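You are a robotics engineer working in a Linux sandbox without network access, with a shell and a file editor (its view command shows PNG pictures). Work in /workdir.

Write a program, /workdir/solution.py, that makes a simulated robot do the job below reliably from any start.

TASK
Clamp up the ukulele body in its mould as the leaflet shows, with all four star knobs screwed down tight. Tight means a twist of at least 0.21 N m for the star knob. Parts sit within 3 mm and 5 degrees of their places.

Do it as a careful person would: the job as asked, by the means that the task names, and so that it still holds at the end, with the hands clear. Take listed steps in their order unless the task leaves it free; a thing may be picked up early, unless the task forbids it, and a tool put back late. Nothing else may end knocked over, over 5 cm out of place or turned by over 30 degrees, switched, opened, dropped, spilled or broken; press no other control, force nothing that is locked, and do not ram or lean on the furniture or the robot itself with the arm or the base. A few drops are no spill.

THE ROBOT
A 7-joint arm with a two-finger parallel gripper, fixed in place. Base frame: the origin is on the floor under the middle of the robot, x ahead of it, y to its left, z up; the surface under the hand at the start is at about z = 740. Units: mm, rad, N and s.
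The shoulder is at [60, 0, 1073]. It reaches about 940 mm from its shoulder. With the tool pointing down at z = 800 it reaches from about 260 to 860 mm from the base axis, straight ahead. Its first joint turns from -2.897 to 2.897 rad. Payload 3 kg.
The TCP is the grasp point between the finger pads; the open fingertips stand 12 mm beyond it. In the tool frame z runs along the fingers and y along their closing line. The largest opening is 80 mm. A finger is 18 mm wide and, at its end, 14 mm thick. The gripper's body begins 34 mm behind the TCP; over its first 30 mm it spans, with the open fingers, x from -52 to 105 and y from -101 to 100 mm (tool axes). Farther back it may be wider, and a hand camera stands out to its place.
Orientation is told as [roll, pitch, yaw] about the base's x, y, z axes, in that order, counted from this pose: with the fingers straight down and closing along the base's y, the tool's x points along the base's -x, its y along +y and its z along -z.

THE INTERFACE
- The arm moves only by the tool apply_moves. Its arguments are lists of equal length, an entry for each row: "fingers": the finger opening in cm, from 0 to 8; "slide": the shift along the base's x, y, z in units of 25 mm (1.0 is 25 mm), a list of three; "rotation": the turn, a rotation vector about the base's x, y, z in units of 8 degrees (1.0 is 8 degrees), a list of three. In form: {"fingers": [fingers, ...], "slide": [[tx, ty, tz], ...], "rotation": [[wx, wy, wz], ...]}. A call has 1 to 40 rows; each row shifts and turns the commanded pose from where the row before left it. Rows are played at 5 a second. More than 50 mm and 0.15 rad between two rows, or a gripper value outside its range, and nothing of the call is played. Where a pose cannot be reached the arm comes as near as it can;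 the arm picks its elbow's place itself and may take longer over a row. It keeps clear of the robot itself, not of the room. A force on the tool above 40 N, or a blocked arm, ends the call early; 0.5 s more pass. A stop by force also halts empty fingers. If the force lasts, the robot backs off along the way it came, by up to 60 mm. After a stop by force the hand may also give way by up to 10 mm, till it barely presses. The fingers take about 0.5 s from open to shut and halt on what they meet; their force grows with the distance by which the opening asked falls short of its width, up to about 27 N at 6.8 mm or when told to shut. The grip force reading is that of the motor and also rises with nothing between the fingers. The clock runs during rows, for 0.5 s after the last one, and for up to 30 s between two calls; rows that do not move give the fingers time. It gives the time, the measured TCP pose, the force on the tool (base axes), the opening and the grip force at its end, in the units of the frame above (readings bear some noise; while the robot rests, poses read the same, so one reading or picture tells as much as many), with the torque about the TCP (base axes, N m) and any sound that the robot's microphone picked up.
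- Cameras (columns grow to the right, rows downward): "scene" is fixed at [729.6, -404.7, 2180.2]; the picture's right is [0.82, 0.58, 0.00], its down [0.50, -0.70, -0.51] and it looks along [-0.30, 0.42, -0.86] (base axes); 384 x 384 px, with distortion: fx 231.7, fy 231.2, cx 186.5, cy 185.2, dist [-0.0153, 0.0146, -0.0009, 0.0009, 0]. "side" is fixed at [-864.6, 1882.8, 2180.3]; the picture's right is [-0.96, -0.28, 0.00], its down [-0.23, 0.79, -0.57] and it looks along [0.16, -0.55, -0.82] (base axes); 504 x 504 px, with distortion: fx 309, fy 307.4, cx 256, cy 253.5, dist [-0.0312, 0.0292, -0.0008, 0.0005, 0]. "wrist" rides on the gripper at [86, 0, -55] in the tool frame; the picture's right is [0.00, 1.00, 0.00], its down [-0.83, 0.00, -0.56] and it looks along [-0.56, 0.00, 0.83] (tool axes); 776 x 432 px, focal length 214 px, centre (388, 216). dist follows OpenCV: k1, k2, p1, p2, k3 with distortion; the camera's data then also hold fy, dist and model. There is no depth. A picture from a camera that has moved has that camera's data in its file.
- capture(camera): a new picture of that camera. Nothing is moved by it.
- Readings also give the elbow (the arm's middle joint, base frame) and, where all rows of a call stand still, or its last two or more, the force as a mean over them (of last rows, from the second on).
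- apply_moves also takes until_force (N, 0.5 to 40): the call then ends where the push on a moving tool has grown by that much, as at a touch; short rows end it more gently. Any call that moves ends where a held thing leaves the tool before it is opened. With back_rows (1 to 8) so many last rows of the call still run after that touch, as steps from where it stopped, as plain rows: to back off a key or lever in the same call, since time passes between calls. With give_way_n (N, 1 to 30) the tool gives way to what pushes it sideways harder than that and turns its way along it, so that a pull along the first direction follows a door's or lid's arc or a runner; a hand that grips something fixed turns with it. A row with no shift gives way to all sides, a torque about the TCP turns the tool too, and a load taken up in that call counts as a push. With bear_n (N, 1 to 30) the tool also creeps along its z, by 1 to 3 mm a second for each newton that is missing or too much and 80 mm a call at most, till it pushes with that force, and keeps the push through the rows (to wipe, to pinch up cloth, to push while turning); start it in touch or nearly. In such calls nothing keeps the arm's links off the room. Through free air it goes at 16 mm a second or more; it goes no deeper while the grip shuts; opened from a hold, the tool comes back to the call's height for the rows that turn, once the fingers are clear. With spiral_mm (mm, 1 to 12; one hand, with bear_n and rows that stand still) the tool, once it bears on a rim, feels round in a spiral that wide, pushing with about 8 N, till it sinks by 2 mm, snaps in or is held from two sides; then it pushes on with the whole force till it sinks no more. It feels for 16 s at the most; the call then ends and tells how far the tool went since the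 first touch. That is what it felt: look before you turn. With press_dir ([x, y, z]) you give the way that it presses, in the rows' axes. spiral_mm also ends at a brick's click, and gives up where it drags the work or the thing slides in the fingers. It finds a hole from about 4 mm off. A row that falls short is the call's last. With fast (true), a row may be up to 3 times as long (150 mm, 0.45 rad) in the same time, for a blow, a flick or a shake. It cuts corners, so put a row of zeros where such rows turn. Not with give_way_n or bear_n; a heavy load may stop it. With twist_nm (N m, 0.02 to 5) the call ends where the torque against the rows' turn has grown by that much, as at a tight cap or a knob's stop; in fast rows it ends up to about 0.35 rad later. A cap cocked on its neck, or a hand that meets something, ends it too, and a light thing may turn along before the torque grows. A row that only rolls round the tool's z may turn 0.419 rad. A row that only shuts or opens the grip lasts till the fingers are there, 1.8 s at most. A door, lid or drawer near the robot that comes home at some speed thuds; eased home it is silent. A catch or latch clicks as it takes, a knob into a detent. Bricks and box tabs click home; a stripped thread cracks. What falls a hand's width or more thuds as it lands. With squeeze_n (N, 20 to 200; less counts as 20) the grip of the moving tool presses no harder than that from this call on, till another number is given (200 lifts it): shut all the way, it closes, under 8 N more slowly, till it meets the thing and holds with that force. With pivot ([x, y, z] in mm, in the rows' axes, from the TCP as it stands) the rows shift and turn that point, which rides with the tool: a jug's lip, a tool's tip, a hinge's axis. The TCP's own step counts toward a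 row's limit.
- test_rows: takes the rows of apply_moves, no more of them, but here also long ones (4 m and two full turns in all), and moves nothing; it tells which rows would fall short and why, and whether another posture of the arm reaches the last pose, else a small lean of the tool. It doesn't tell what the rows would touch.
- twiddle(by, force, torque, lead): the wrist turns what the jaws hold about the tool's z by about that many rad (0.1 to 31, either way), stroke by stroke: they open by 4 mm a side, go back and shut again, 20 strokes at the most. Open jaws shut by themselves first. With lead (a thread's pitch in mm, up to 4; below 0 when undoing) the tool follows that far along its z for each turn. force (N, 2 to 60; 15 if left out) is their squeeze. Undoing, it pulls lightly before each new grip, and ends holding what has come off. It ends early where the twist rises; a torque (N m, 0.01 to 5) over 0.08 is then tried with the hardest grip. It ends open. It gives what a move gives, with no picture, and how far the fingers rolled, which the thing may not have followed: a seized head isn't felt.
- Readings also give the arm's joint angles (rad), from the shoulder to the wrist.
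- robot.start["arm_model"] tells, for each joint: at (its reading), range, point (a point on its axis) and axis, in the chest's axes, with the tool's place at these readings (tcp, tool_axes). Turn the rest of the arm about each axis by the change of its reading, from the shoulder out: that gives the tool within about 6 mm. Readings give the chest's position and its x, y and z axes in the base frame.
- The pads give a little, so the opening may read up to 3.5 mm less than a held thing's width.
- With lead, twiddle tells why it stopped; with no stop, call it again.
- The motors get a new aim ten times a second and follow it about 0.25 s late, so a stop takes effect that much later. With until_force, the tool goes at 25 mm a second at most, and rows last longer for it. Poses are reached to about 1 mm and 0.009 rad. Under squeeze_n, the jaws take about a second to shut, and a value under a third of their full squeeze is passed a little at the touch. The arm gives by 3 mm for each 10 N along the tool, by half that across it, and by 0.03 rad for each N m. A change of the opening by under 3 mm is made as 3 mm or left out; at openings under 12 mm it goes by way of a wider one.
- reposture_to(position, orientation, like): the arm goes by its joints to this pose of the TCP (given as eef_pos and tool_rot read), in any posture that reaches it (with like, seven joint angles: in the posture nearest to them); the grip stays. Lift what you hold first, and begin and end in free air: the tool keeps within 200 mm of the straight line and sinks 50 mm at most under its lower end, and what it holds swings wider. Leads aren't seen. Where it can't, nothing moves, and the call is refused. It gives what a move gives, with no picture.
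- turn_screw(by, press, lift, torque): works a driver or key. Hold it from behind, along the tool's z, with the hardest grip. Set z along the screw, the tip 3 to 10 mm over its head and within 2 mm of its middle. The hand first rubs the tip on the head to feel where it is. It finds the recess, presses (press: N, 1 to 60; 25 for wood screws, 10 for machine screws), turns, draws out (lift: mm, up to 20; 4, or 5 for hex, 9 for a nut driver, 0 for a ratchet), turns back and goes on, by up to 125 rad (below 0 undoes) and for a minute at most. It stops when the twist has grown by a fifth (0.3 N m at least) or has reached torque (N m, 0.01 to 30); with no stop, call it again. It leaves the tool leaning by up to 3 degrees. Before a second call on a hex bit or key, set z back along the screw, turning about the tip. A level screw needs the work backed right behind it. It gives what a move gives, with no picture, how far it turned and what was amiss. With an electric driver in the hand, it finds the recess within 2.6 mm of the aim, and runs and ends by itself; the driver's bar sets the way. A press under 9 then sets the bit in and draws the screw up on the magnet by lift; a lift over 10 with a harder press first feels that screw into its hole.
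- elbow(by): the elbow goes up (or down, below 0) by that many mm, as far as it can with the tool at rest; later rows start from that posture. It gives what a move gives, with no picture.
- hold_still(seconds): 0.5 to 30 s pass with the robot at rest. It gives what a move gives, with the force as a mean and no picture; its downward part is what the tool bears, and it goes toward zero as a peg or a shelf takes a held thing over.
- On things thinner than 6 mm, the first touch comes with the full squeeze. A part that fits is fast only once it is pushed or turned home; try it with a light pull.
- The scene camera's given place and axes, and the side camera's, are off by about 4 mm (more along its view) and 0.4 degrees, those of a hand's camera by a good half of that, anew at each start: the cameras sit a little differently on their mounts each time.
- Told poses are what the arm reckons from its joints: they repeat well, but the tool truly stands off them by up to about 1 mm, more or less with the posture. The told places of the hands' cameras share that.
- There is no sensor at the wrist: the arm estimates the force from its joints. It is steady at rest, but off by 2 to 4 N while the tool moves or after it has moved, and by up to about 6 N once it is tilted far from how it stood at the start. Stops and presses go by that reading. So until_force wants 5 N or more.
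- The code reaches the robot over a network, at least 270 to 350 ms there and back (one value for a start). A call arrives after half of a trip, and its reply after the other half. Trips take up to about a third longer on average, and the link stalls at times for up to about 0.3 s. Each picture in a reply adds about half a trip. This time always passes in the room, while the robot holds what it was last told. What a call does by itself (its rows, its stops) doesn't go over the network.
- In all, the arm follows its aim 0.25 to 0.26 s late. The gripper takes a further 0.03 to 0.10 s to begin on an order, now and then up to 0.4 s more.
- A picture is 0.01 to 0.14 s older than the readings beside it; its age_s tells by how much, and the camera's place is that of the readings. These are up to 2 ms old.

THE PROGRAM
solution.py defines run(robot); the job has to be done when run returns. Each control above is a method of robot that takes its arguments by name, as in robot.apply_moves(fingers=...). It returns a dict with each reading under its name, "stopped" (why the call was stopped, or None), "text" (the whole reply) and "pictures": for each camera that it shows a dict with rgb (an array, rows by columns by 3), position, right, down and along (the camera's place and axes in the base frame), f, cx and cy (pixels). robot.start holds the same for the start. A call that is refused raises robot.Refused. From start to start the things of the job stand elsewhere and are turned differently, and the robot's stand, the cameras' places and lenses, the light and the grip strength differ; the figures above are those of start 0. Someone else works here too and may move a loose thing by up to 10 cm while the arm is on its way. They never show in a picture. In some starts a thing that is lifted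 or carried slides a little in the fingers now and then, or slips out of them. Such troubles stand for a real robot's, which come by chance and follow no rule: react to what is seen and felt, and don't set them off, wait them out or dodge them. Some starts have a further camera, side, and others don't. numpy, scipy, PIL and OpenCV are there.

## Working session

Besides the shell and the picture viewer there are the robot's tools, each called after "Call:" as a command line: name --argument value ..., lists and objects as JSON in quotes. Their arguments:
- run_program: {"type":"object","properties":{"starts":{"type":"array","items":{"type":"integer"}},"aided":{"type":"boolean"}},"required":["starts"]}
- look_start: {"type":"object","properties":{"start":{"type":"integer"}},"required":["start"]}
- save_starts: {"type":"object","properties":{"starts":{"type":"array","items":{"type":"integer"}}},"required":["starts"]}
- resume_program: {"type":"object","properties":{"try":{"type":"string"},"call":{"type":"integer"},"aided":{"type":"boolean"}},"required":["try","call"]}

Start 0 reads:
t: 0.0
eef_pos: [445.1, -192.6, 1045.7]
tool_rot: [0.0, 0.0, 0.0]
force: [0.0, 0.0, 0.0]
torque: [0.0, 0.0, 0.0]
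opening: 80.1
gripper_force: 0.1
joint angles: [0.002, -0.358, -0.447, 2.482, -0.183, 0.991, -0.318]
elbow: [19.0, -35.9, 1395.2]
chest position: [-0.1, 0.0, 1072.9]
chest axes: [[1.0, 0.0, 0.0], [0.0, 1.0, 0.0], [0.0, 0.0, 1.0]]
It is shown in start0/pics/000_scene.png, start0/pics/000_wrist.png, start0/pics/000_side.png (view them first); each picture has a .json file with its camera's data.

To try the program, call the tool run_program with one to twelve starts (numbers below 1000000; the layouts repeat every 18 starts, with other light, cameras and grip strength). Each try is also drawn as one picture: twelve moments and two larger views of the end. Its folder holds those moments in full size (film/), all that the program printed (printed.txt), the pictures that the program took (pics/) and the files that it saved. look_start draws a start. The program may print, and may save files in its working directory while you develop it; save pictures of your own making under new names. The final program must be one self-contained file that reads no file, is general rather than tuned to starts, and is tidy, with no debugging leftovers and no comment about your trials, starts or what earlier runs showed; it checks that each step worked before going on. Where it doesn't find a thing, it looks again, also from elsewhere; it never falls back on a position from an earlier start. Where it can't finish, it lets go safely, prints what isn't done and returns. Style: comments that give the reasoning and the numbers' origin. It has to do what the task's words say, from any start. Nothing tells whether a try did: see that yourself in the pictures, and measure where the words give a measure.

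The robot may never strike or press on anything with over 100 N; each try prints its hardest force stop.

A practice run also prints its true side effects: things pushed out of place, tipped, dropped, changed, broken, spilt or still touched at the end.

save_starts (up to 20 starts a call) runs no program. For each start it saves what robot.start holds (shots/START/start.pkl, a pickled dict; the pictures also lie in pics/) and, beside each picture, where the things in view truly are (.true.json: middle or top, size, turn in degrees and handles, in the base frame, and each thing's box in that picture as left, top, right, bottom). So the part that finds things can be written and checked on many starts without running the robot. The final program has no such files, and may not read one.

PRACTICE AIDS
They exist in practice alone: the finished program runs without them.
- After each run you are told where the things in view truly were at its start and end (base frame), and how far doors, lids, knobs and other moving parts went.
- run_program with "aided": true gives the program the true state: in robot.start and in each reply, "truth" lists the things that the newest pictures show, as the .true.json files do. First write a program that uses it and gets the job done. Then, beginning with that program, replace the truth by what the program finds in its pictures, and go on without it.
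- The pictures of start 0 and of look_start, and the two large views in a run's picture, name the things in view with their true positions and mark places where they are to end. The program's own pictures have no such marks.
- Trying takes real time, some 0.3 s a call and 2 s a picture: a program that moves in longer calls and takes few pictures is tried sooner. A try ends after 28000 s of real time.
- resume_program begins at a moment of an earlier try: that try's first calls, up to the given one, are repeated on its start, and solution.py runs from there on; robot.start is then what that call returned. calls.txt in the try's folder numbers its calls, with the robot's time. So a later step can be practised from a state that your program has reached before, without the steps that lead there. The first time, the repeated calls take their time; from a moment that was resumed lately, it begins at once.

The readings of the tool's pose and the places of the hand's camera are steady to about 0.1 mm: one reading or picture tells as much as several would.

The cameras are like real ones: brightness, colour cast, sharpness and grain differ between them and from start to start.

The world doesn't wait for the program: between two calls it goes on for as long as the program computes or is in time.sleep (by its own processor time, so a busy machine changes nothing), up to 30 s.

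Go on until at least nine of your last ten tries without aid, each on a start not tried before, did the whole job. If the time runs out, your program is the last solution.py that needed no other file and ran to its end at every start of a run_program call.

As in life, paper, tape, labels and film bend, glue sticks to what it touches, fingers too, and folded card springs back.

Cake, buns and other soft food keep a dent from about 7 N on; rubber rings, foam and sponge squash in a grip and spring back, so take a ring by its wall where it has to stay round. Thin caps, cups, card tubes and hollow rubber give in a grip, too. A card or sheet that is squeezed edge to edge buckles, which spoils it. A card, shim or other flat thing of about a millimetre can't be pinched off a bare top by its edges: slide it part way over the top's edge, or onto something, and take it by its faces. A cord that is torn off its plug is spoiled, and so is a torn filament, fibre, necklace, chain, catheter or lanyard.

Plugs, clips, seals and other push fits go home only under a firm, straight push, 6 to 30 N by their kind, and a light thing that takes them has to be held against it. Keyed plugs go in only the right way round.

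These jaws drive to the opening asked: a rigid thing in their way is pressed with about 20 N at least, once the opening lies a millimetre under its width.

```bash
cd /workdir; ls -laR . | head -50; cat start0/pics/*.json
```

```text
.:
total 16
drwxr-xr-x  4 agent agent 4096 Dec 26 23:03 .
drwxr-xr-x 22 root  root  4096 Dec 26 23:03 ..
drwxr-xr-x  2 agent agent 4096 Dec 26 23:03 pics
drwxr-xr-x  3 agent agent 4096 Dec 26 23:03 start0

./pics:
total 8
drwxr-xr-x 2 agent agent 4096 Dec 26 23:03 .
drwxr-xr-x 4 agent agent 4096 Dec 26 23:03 ..

./start0:
total 12
drwxr-xr-x 3 agent agent 4096 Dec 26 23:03 .
drwxr-xr-x 4 agent agent 4096 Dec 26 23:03 ..
drwxr-xr-x 2 agent agent 4096 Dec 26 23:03 pics

./start0/pics:
total 1072
drwxr-xr-x 2 agent agent   4096 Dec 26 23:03 .
drwxr-xr-x 3 agent agent   4096 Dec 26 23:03 ..
-rw-r--r-- 1 agent agent    274 Jan  1  1970 000_scene.json
-rw-r--r-- 1 agent agent 228493 Jan  1  1970 000_scene.png
-rw-r--r-- 1 agent agent    275 Jan  1  1970 000_side.json
-rw-r--r-- 1 agent agent 378332 Jan  1  1970 000_side.png
-rw-r--r-- 1 agent agent    195 Jan  1  1970 000_wrist.json
-rw-r--r-- 1 agent agent 464401 Jan  1  1970 000_wrist.png
{"position": [729.6, -404.7, 2180.2], "right": [0.8163, 0.5777, 0.0], "down": [0.496, -0.7009, -0.5126], "along": [-0.2961, 0.4184, -0.8586], "f": 231.7, "cx": 186.5, "cy": 185.2, "fy": 231.2, "dist": [-0.0153, 0.0146, -0.0009, 0.0009, 0], "model": "radial", "age_s": 0.041}{"position": [-864.6, 1882.8, 2180.3], "right": [-0.9597, -0.2809, 0.0], "down": [-0.2309, 0.7888, -0.5696], "along": [0.16, -0.5467, -0.8219], "f": 309.0, "cx": 256.0, "cy": 253.5, "fy": 307.4, "dist": [-0.0312, 0.0292, -0.0008, 0.0005, 0], "model": "radial", "age_s": 0.05}{"position": [358.7, -193.0, 1101.0], "right": [0.0005, 1.0, -0.0021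], "down": [0.8267, 0.0009, 0.5627], "along": [0.5627, -0.0021, -0.8266], "f": 214.1, "cx": 388.0, "cy": 216.0, "age_s": 0.032}
```

View /workdir/start0/pics/000_scene.png

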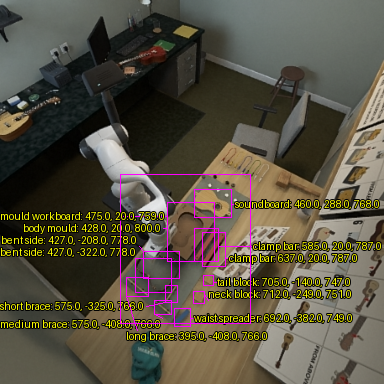

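View /workdir/start0/pics/000_wrist.png

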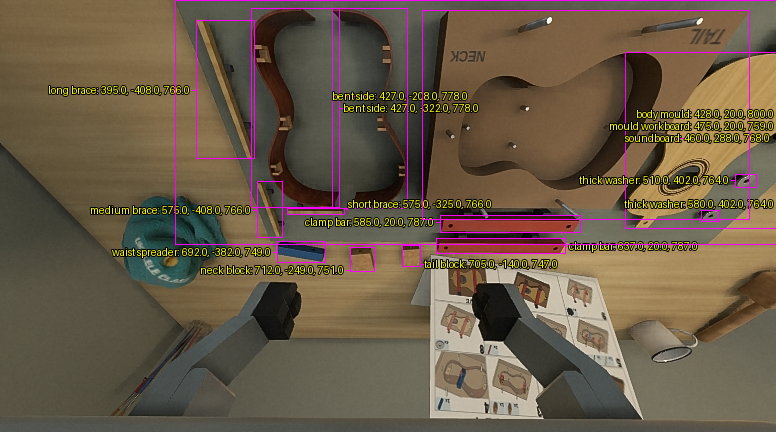

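View /workdir/start0/pics/000_side.png

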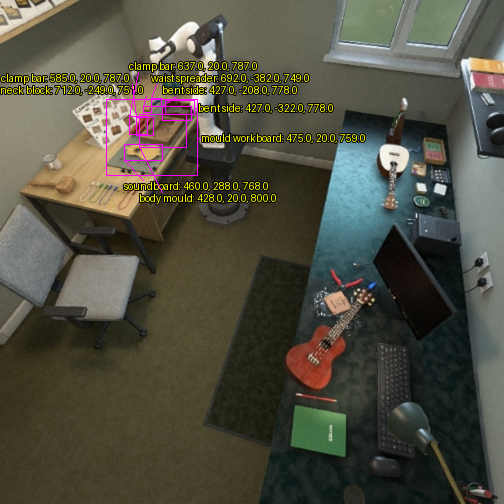

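Call:
save_starts --starts '[0,1,2,3,4,5,6,7,8,9,10,11,12,13,14,15,16,17]'

```text
shots/0: start.pkl, pics/000_scene.true.json, pics/000_wrist.true.json, pics/000_side.true.json
shots/1: start.pkl, pics/000_scene.true.json, pics/000_wrist.true.json, pics/000_side.true.json
shots/2: start.pkl, pics/000_scene.true.json, pics/000_wrist.true.json, pics/000_side.true.json
shots/3: start.pkl, pics/000_scene.true.json, pics/000_wrist.true.json, pics/000_side.true.json
shots/4: start.pkl, pics/000_scene.true.json, pics/000_wrist.true.json, pics/000_side.true.json
shots/5: start.pkl, pics/000_scene.true.json, pics/000_wrist.true.json, pics/000_side.true.json
shots/6: start.pkl, pics/000_scene.true.json, pics/000_wrist.true.json, pics/000_side.true.json
shots/7: start.pkl, pics/000_scene.true.json, pics/000_wrist.true.json, pics/000_side.true.json
shots/8: start.pkl, pics/000_scene.true.json, pics/000_wrist.true.json, pics/000_side.true.json
shots/9: start.pkl, pics/000_scene.true.json, pics/000_wrist.true.json, pics/000_side.true.json
shots/10: start.pkl, pics/000_scene.true.json, pics/000_wrist.true.json, pics/000_side.true.json
shots/11: start.pkl, pics/000_scene.true.json, pics/000_wrist.true.json, pics/000_side.true.json
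shots/12: start.pkl, pics/000_scene.true.json, pics/000_wrist.true.json, pics/000_side.true.json
shots/13: start.pkl, pics/000_scene.true.json, pics/000_wrist.true.json, pics/000_side.true.json
shots/14: start.pkl, pics/000_scene.true.json, pics/000_wrist.true.json, pics/000_side.true.json
shots/15: start.pkl, pics/000_scene.true.json, pics/000_wrist.true.json, pics/000_side.true.json
shots/16: start.pkl, pics/000_scene.true.json, pics/000_wrist.true.json, pics/000_side.true.json
shots/17: start.pkl, pics/000_scene.true.json, pics/000_wrist.true.json, pics/000_side.true.json
```

```bash
cd /workdir; ls -R shots | head -40; nproc; free -g; python3 -c "import cv2, scipy, numpy; print(cv2.__version__, scipy.__version__, numpy.__version__)"; python3 --version; pip list 2>/dev/null
```

```text
shots:
0
1
10
11
12
13
14
15
16
17
2
3
4
5
6
7
8
9

shots/0:
pics
start.pkl

shots/0/pics:
000_scene.json
000_scene.png
000_scene.true.json
000_side.json
000_side.png
000_side.true.json
000_wrist.json
000_wrist.png
000_wrist.true.json

shots/1:
pics
start.pkl

shots/1/pics:
2
               total        used        free      shared  buff/cache   available
Mem:               3           0           3           0           0           3
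Swap:              0           0           0
4.12.0 1.16.1 2.3.5
Python 3.13.15
```

```bash
cd /workdir; for c in scene wrist side; do echo $c; cat shots/0/pics/000_$c.true.json; echo; done; python3 -c "
import pickle
s=pickle.load(open('shots/0/start.pkl','rb'))
for k,v in s.items():
    if k!='pictures': print(k,':',v)
for k,v in s['pictures'].items(): print(k,{a:(b if a!='rgb' else b.shape) for a,b in v.items()})
"
```

```text
scene
{"time_s": 0.0, "things": [{"name": "bent side", "centre": [427.0, -322.0, 778.0], "size": [234.0, 84.0, 50.0], "yaw": 180.0, "tilt": 0, "foot_top_z": [753.0, 803.0], "box": [135, 258, 171, 292]}, {"name": "bent side", "centre": [427.0, -208.0, 778.0], "size": [234.0, 84.0, 50.0], "yaw": 180.0, "tilt": 0, "foot_top_z": [753.0, 803.0], "box": [143, 251, 179, 278]}, {"name": "neck block", "centre": [712.0, -249.0, 751.0], "size": [22.0, 44.0, 49.0], "yaw": -167.0, "tilt": 90, "foot_top_z": [740.0, 762.0], "box": [193, 291, 204, 303]}, {"name": "tail block", "centre": [705.0, -140.0, 747.0], "size": [14.0, 36.0, 49.0], "yaw": -85.0, "tilt": 90, "foot_top_z": [740.0, 754.0], "box": [203, 275, 213, 285]}, {"name": "waist spreader", "centre": [692.0, -382.0, 749.0], "size": [19.0, 96.0, 24.0], "yaw": -101.0, "tilt": 90, "foot_top_z": [740.0, 759.0], "box": [174, 308, 190, 326]}, {"name": "medium brace", "centre": [575.0, -408.0, 766.0], "size": [7.0, 115.0, 10.0], "yaw": -90.0, "tilt": 0, "foot_top_z": [761.0, 771.0], "box": [154, 300, 171, 314]}, {"name": "short brace", "centre": [575.0, -325.0, 766.0], "size": [7.0, 100.0, 10.0], "yaw": 0.0, "tilt": 0, "foot_top_z": [761.0, 771.0], "box": [165, 285, 177, 302]}, {"name": "long brace", "centre": [395.0, -408.0, 766.0], "size": [7.0, 161.0, 10.0], "yaw": -90.0, "tilt": 0, "foot_top_z": [761.0,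 771.0], "box": [126, 277, 148, 296]}, {"name": "soundboard", "centre": [460.0, 288.0, 768.0], "size": [290.0, 172.0, 3.0], "yaw": 0.0, "tilt": 0, "foot_top_z": [767.0, 769.0], "box": [194, 189, 231, 217]}, {"name": "clamp bar", "centre": [585.0, 20.0, 787.0], "size": [24.0, 234.0, 16.0], "yaw": 0.0, "tilt": 0, "foot_top_z": [779.0, 795.0], "box": [194, 228, 218, 261]}, {"name": "clamp bar", "centre": [637.0, 20.0, 787.0], "size": [24.0, 234.0, 16.0], "yaw": 0.0, "tilt": 0, "foot_top_z": [779.0, 795.0], "box": [202, 232, 225, 266]}, {"name": "thick washer", "centre": [510.0, 402.0, 764.0], "size": [22.0, 22.0, 3.0], "yaw": -90.0, "tilt": 0, "foot_top_z": [763.0, 766.0]}, {"name": "thick washer", "centre": [580.0, 402.0, 764.0], "size": [22.0, 22.0, 3.0], "yaw": -90.0, "tilt": 0, "foot_top_z": [763.0, 766.0]}, {"name": "body mould", "centre": [428.0, 20.0, 800.0], "size": [304.0, 236.0, 94.0], "yaw": -90.0, "tilt": 0, "foot_top_z": [753.0, 846.0], "box": [167, 202, 214, 261]}, {"name": "mould workboard", "centre": [475.0, 20.0, 759.0], "size": [920.0, 370.0, 39.0], "yaw": -90.0, "tilt": 0, "foot_top_z": [740.0, 779.0], "box": [120, 174, 250, 323]}]}
wrist
{"time_s": 0.0, "things": [{"name": "bent side", "centre": [427.0, -322.0, 778.0], "size": [234.0, 84.0, 50.0], "yaw": 180.0, "tilt": 0, "foot_top_z": [753.0, 803.0], "box": [251, 8, 339, 207]}, {"name": "bent side", "centre": [427.0, -208.0, 778.0], "size": [234.0, 84.0, 50.0], "yaw": 180.0, "tilt": 0, "foot_top_z": [753.0, 803.0], "box": [332, 8, 407, 208]}, {"name": "neck block", "centre": [712.0, -249.0, 751.0], "size": [22.0, 44.0, 49.0], "yaw": -167.0, "tilt": 90, "foot_top_z": [740.0, 762.0], "box": [350, 247, 374, 271]}, {"name": "tail block", "centre": [705.0, -140.0, 747.0], "size": [14.0, 36.0, 49.0], "yaw": -85.0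, "tilt": 90, "foot_top_z": [740.0, 754.0], "box": [402, 245, 420, 266]}, {"name": "waist spreader", "centre": [692.0, -382.0, 749.0], "size": [19.0, 96.0, 24.0], "yaw": -101.0, "tilt": 90, "foot_top_z": [740.0, 759.0], "box": [277, 241, 325, 262]}, {"name": "medium brace", "centre": [575.0, -408.0, 766.0], "size": [7.0, 115.0, 10.0], "yaw": -90.0, "tilt": 0, "foot_top_z": [761.0, 771.0], "box": [257, 181, 282, 237]}, {"name": "short brace", "centre": [575.0, -325.0, 766.0], "size": [7.0, 100.0, 10.0], "yaw": 0.0, "tilt": 0, "foot_top_z": [761.0, 771.0], "box": [287, 208, 344, 214]}, {"name": "long brace", "centre": [395.0, -408.0, 766.0], "size": [7.0, 161.0, 10.0], "yaw": -90.0, "tilt": 0, "foot_top_z": [761.0, 771.0], "box": [196, 20, 254, 158]}, {"name": "soundboard", "centre": [460.0, 288.0, 768.0], "size": [290.0, 172.0, 3.0], "yaw": 0.0, "tilt": 0, "foot_top_z": [767.0, 769.0], "box": [625, 52, 776, 228]}, {"name": "clamp bar", "centre": [585.0, 20.0, 787.0], "size": [24.0, 234.0, 16.0], "yaw": 0.0, "tilt": 0, "foot_top_z": [779.0, 795.0], "box": [440, 215, 580, 232]}, {"name": "clamp bar", "centre": [637.0, 20.0, 787.0], "size": [24.0, 234.0, 16.0], "yaw": 0.0, "tilt": 0, "foot_top_z": [779.0, 795.0], "box": [436, 238, 565, 253]}, {"name": "thick washer", "centre": [510.0, 402.0, 764.0], "size": [22.0, 22.0, 3.0], "yaw": -90.0, "tilt": 0, "foot_top_z": [763.0, 766.0], "box": [735, 174, 756, 187]}, {"name": "thick washer", "centre": [580.0, 402.0, 764.0], "size": [22.0, 22.0, 3.0], "yaw": -90.0, "tilt": 0, "foot_top_z": [763.0, 766.0], "box": [701, 210, 719, 221]}, {"name": "body mould", "centre": [428.0, 20.0, 800.0], "size": [304.0, 236.0, 94.0], "yaw": -90.0, "tilt": 0, "foot_top_z": [753.0, 846.0], "box": [422, 10, 749, 219]}, {"name": "mould workboard", "centre":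 [475.0, 20.0, 759.0], "size": [920.0, 370.0, 39.0], "yaw": -90.0, "tilt": 0, "foot_top_z": [740.0, 779.0], "box": [175, 0, 776, 244]}]}
side
{"time_s": 0.0, "things": [{"name": "bent side", "centre": [427.0, -322.0, 778.0], "size": [234.0, 84.0, 50.0], "yaw": 180.0, "tilt": 0, "foot_top_z": [753.0, 803.0], "box": [165, 100, 194, 114]}, {"name": "bent side", "centre": [427.0, -208.0, 778.0], "size": [234.0, 84.0, 50.0], "yaw": 180.0, "tilt": 0, "foot_top_z": [753.0, 803.0], "box": [162, 106, 191, 120]}, {"name": "neck block", "centre": [712.0, -249.0, 751.0], "size": [22.0, 44.0, 49.0], "yaw": -167.0, "tilt": 90, "foot_top_z": [740.0, 762.0], "box": [143, 106, 151, 112]}, {"name": "tail block", "centre": [705.0, -140.0, 747.0], "size": [14.0, 36.0, 49.0], "yaw": -85.0, "tilt": 90, "foot_top_z": [740.0, 754.0]}, {"name": "waist spreader", "centre": [692.0, -382.0, 749.0], "size": [19.0, 96.0, 24.0], "yaw": -101.0, "tilt": 90, "foot_top_z": [740.0, 759.0], "box": [151, 98, 161, 106]}, {"name": "medium brace", "centre": [575.0, -408.0, 766.0], "size": [7.0, 115.0, 10.0], "yaw": -90.0, "tilt": 0, "foot_top_z": [761.0, 771.0]}, {"name": "short brace", "centre": [575.0, -325.0, 766.0], "size": [7.0, 100.0, 10.0], "yaw": 0.0, "tilt": 0, "foot_top_z": [761.0, 771.0]}, {"name": "long brace", "centre": [395.0, -408.0, 766.0], "size": [7.0, 161.0, 10.0], "yaw": -90.0, "tilt": 0, "foot_top_z": [761.0, 771.0]}, {"name": "soundboard", "centre": [460.0, 288.0, 768.0], "size": [290.0, 172.0, 3.0], "yaw": 0.0, "tilt": 0, "foot_top_z": [767.0, 769.0], "box": [124, 144, 162, 160]}, {"name": "clamp bar", "centre": [585.0, 20.0, 787.0], "size": [24.0, 234.0, 16.0], "yaw": 0.0, "tilt": 0, "foot_top_z": [779.0, 795.0], "box": [136, 117, 153, 135]}, {"name": "clamp bar", "centre": [637.0, 20.0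, 787.0], "size": [24.0, 234.0, 16.0], "yaw": 0.0, "tilt": 0, "foot_top_z": [779.0, 795.0], "box": [129, 116, 147, 134]}, {"name": "thick washer", "centre": [510.0, 402.0, 764.0], "size": [22.0, 22.0, 3.0], "yaw": -90.0, "tilt": 0, "foot_top_z": [763.0, 766.0]}, {"name": "thick washer", "centre": [580.0, 402.0, 764.0], "size": [22.0, 22.0, 3.0], "yaw": -90.0, "tilt": 0, "foot_top_z": [763.0, 766.0]}, {"name": "body mould", "centre": [428.0, 20.0, 800.0], "size": [304.0, 236.0, 94.0], "yaw": -90.0, "tilt": 0, "foot_top_z": [753.0, 846.0], "box": [139, 114, 186, 147]}, {"name": "mould workboard", "centre": [475.0, 20.0, 759.0], "size": [920.0, 370.0, 39.0], "yaw": -90.0, "tilt": 0, "foot_top_z": [740.0, 779.0], "box": [106, 99, 197, 175]}]}
stopped : None
text : t: 0.0
eef_pos: [445.1, -192.6, 1045.7]
tool_rot: [0.0, 0.0, 0.0]
force: [0.0, 0.0, 0.0]
torque: [0.0, 0.0, 0.0]
opening: 80.1
gripper_force: 0.1
joint angles: [0.002, -0.358, -0.447, 2.482, -0.183, 0.991, -0.318]
elbow: [19.0, -35.9, 1395.2]
chest position: [-0.1, 0.0, 1072.9]
chest axes: [[1.0, 0.0, 0.0], [0.0, 1.0, 0.0], [0.0, 0.0, 1.0]]
t : 0.0
eef_pos : [445.1, -192.6, 1045.7]
tool_rot : [0.0, 0.0, 0.0]
force : [0.0, 0.0, 0.0]
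torque : [0.0, 0.0, 0.0]
opening : 80.1
gripper_force : 0.1
joint angles : [0.002, -0.358, -0.447, 2.482, -0.183, 0.991, -0.318]
elbow : [19.0, -35.9, 1395.2]
chest position : [-0.1, 0.0, 1072.9]
chest axes : [[1.0, 0.0, 0.0], [0.0, 1.0, 0.0], [0.0, 0.0, 1.0]]
arm_model : {'at': [0.00209, -0.35709, -0.44698, 2.48273, -0.18256, 0.99082, -0.31835], 'range': [[-2.86234, 2.86234], [-1.72788, 1.72788], [-2.86234, 2.86234], [0.10472, 3.03687], [-2.86234, 2.86234], [-0.57596, 3.12414], [-3.64774, 2.07694]], 'point': [[60.0, 0.0, 0.0], [60.0, 0.0, 0.0], [-50.4, -0.2, 296.1], [19.3, -35.7, 322.1], [361.8, -164.8, 179.6], [361.8, -164.8, 179.6], [445.4, -192.5, 72.6]], 'axis': [[0.0, 0.0, 1.0], [-0.002, 1.0, 0.0], [-0.3495, -0.0007, 0.9369], [0.4031, 0.9026, 0.151], [0.7942, -0.263, -0.5479], [0.3138, 0.9495, -0.0009], [-0.0002, -0.0008, -1.0]], 'slides': [False, False, False, False, False, False, False], 'tcp': [445.3, -192.6, -27.4], 'tool_axes': [[-1.0, 0.0009, 0.0002], [0.0009, 1.0, -0.0008], [-0.0002, -0.0008, -1.0]]}
scene {'position': array([ 729.6, -404.7, 2180.2]), 'right': array([0.8163, 0.5777, 0.    ]), 'down': array([ 0.496 , -0.7009, -0.5126]), 'along': array([-0.2961,  0.4184, -0.8586]), 'f': 231.7, 'cx': 186.5, 'cy': 185.2, 'fy': 231.2, 'dist': array([-0.0153,  0.0146, -0.0009,  0.0009,  0.    ]), 'model': 'radial', 'age_s': 0.041, 'rgb': (384, 384, 3)}
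wrist {'position': array([ 358.7, -193. , 1101. ]), 'right': array([ 5.0e-04,  1.0e+00, -2.1e-03]), 'down': array([0.8267, 0.0009, 0.5627]), 'along': array([ 0.5627, -0.0021, -0.8266]), 'f': 214.1, 'cx': 388.0, 'cy': 216.0, 'age_s': 0.032, 'rgb': (432, 776, 3)}
side {'position': array([-864.6, 1882.8, 2180.3]), 'right': array([-0.9597, -0.2809,  0.    ]), 'down': array([-0.2309,  0.7888, -0.5696]), 'along': array([ 0.16  , -0.5467, -0.8219]), 'f': 309.0, 'cx': 256.0, 'cy': 253.5, 'fy': 307.4, 'dist': array([-0.0312,  0.0292, -0.0008,  0.0005,  0.    ]), 'model': 'radial', 'age_s': 0.05, 'rgb': (504, 504, 3)}
```

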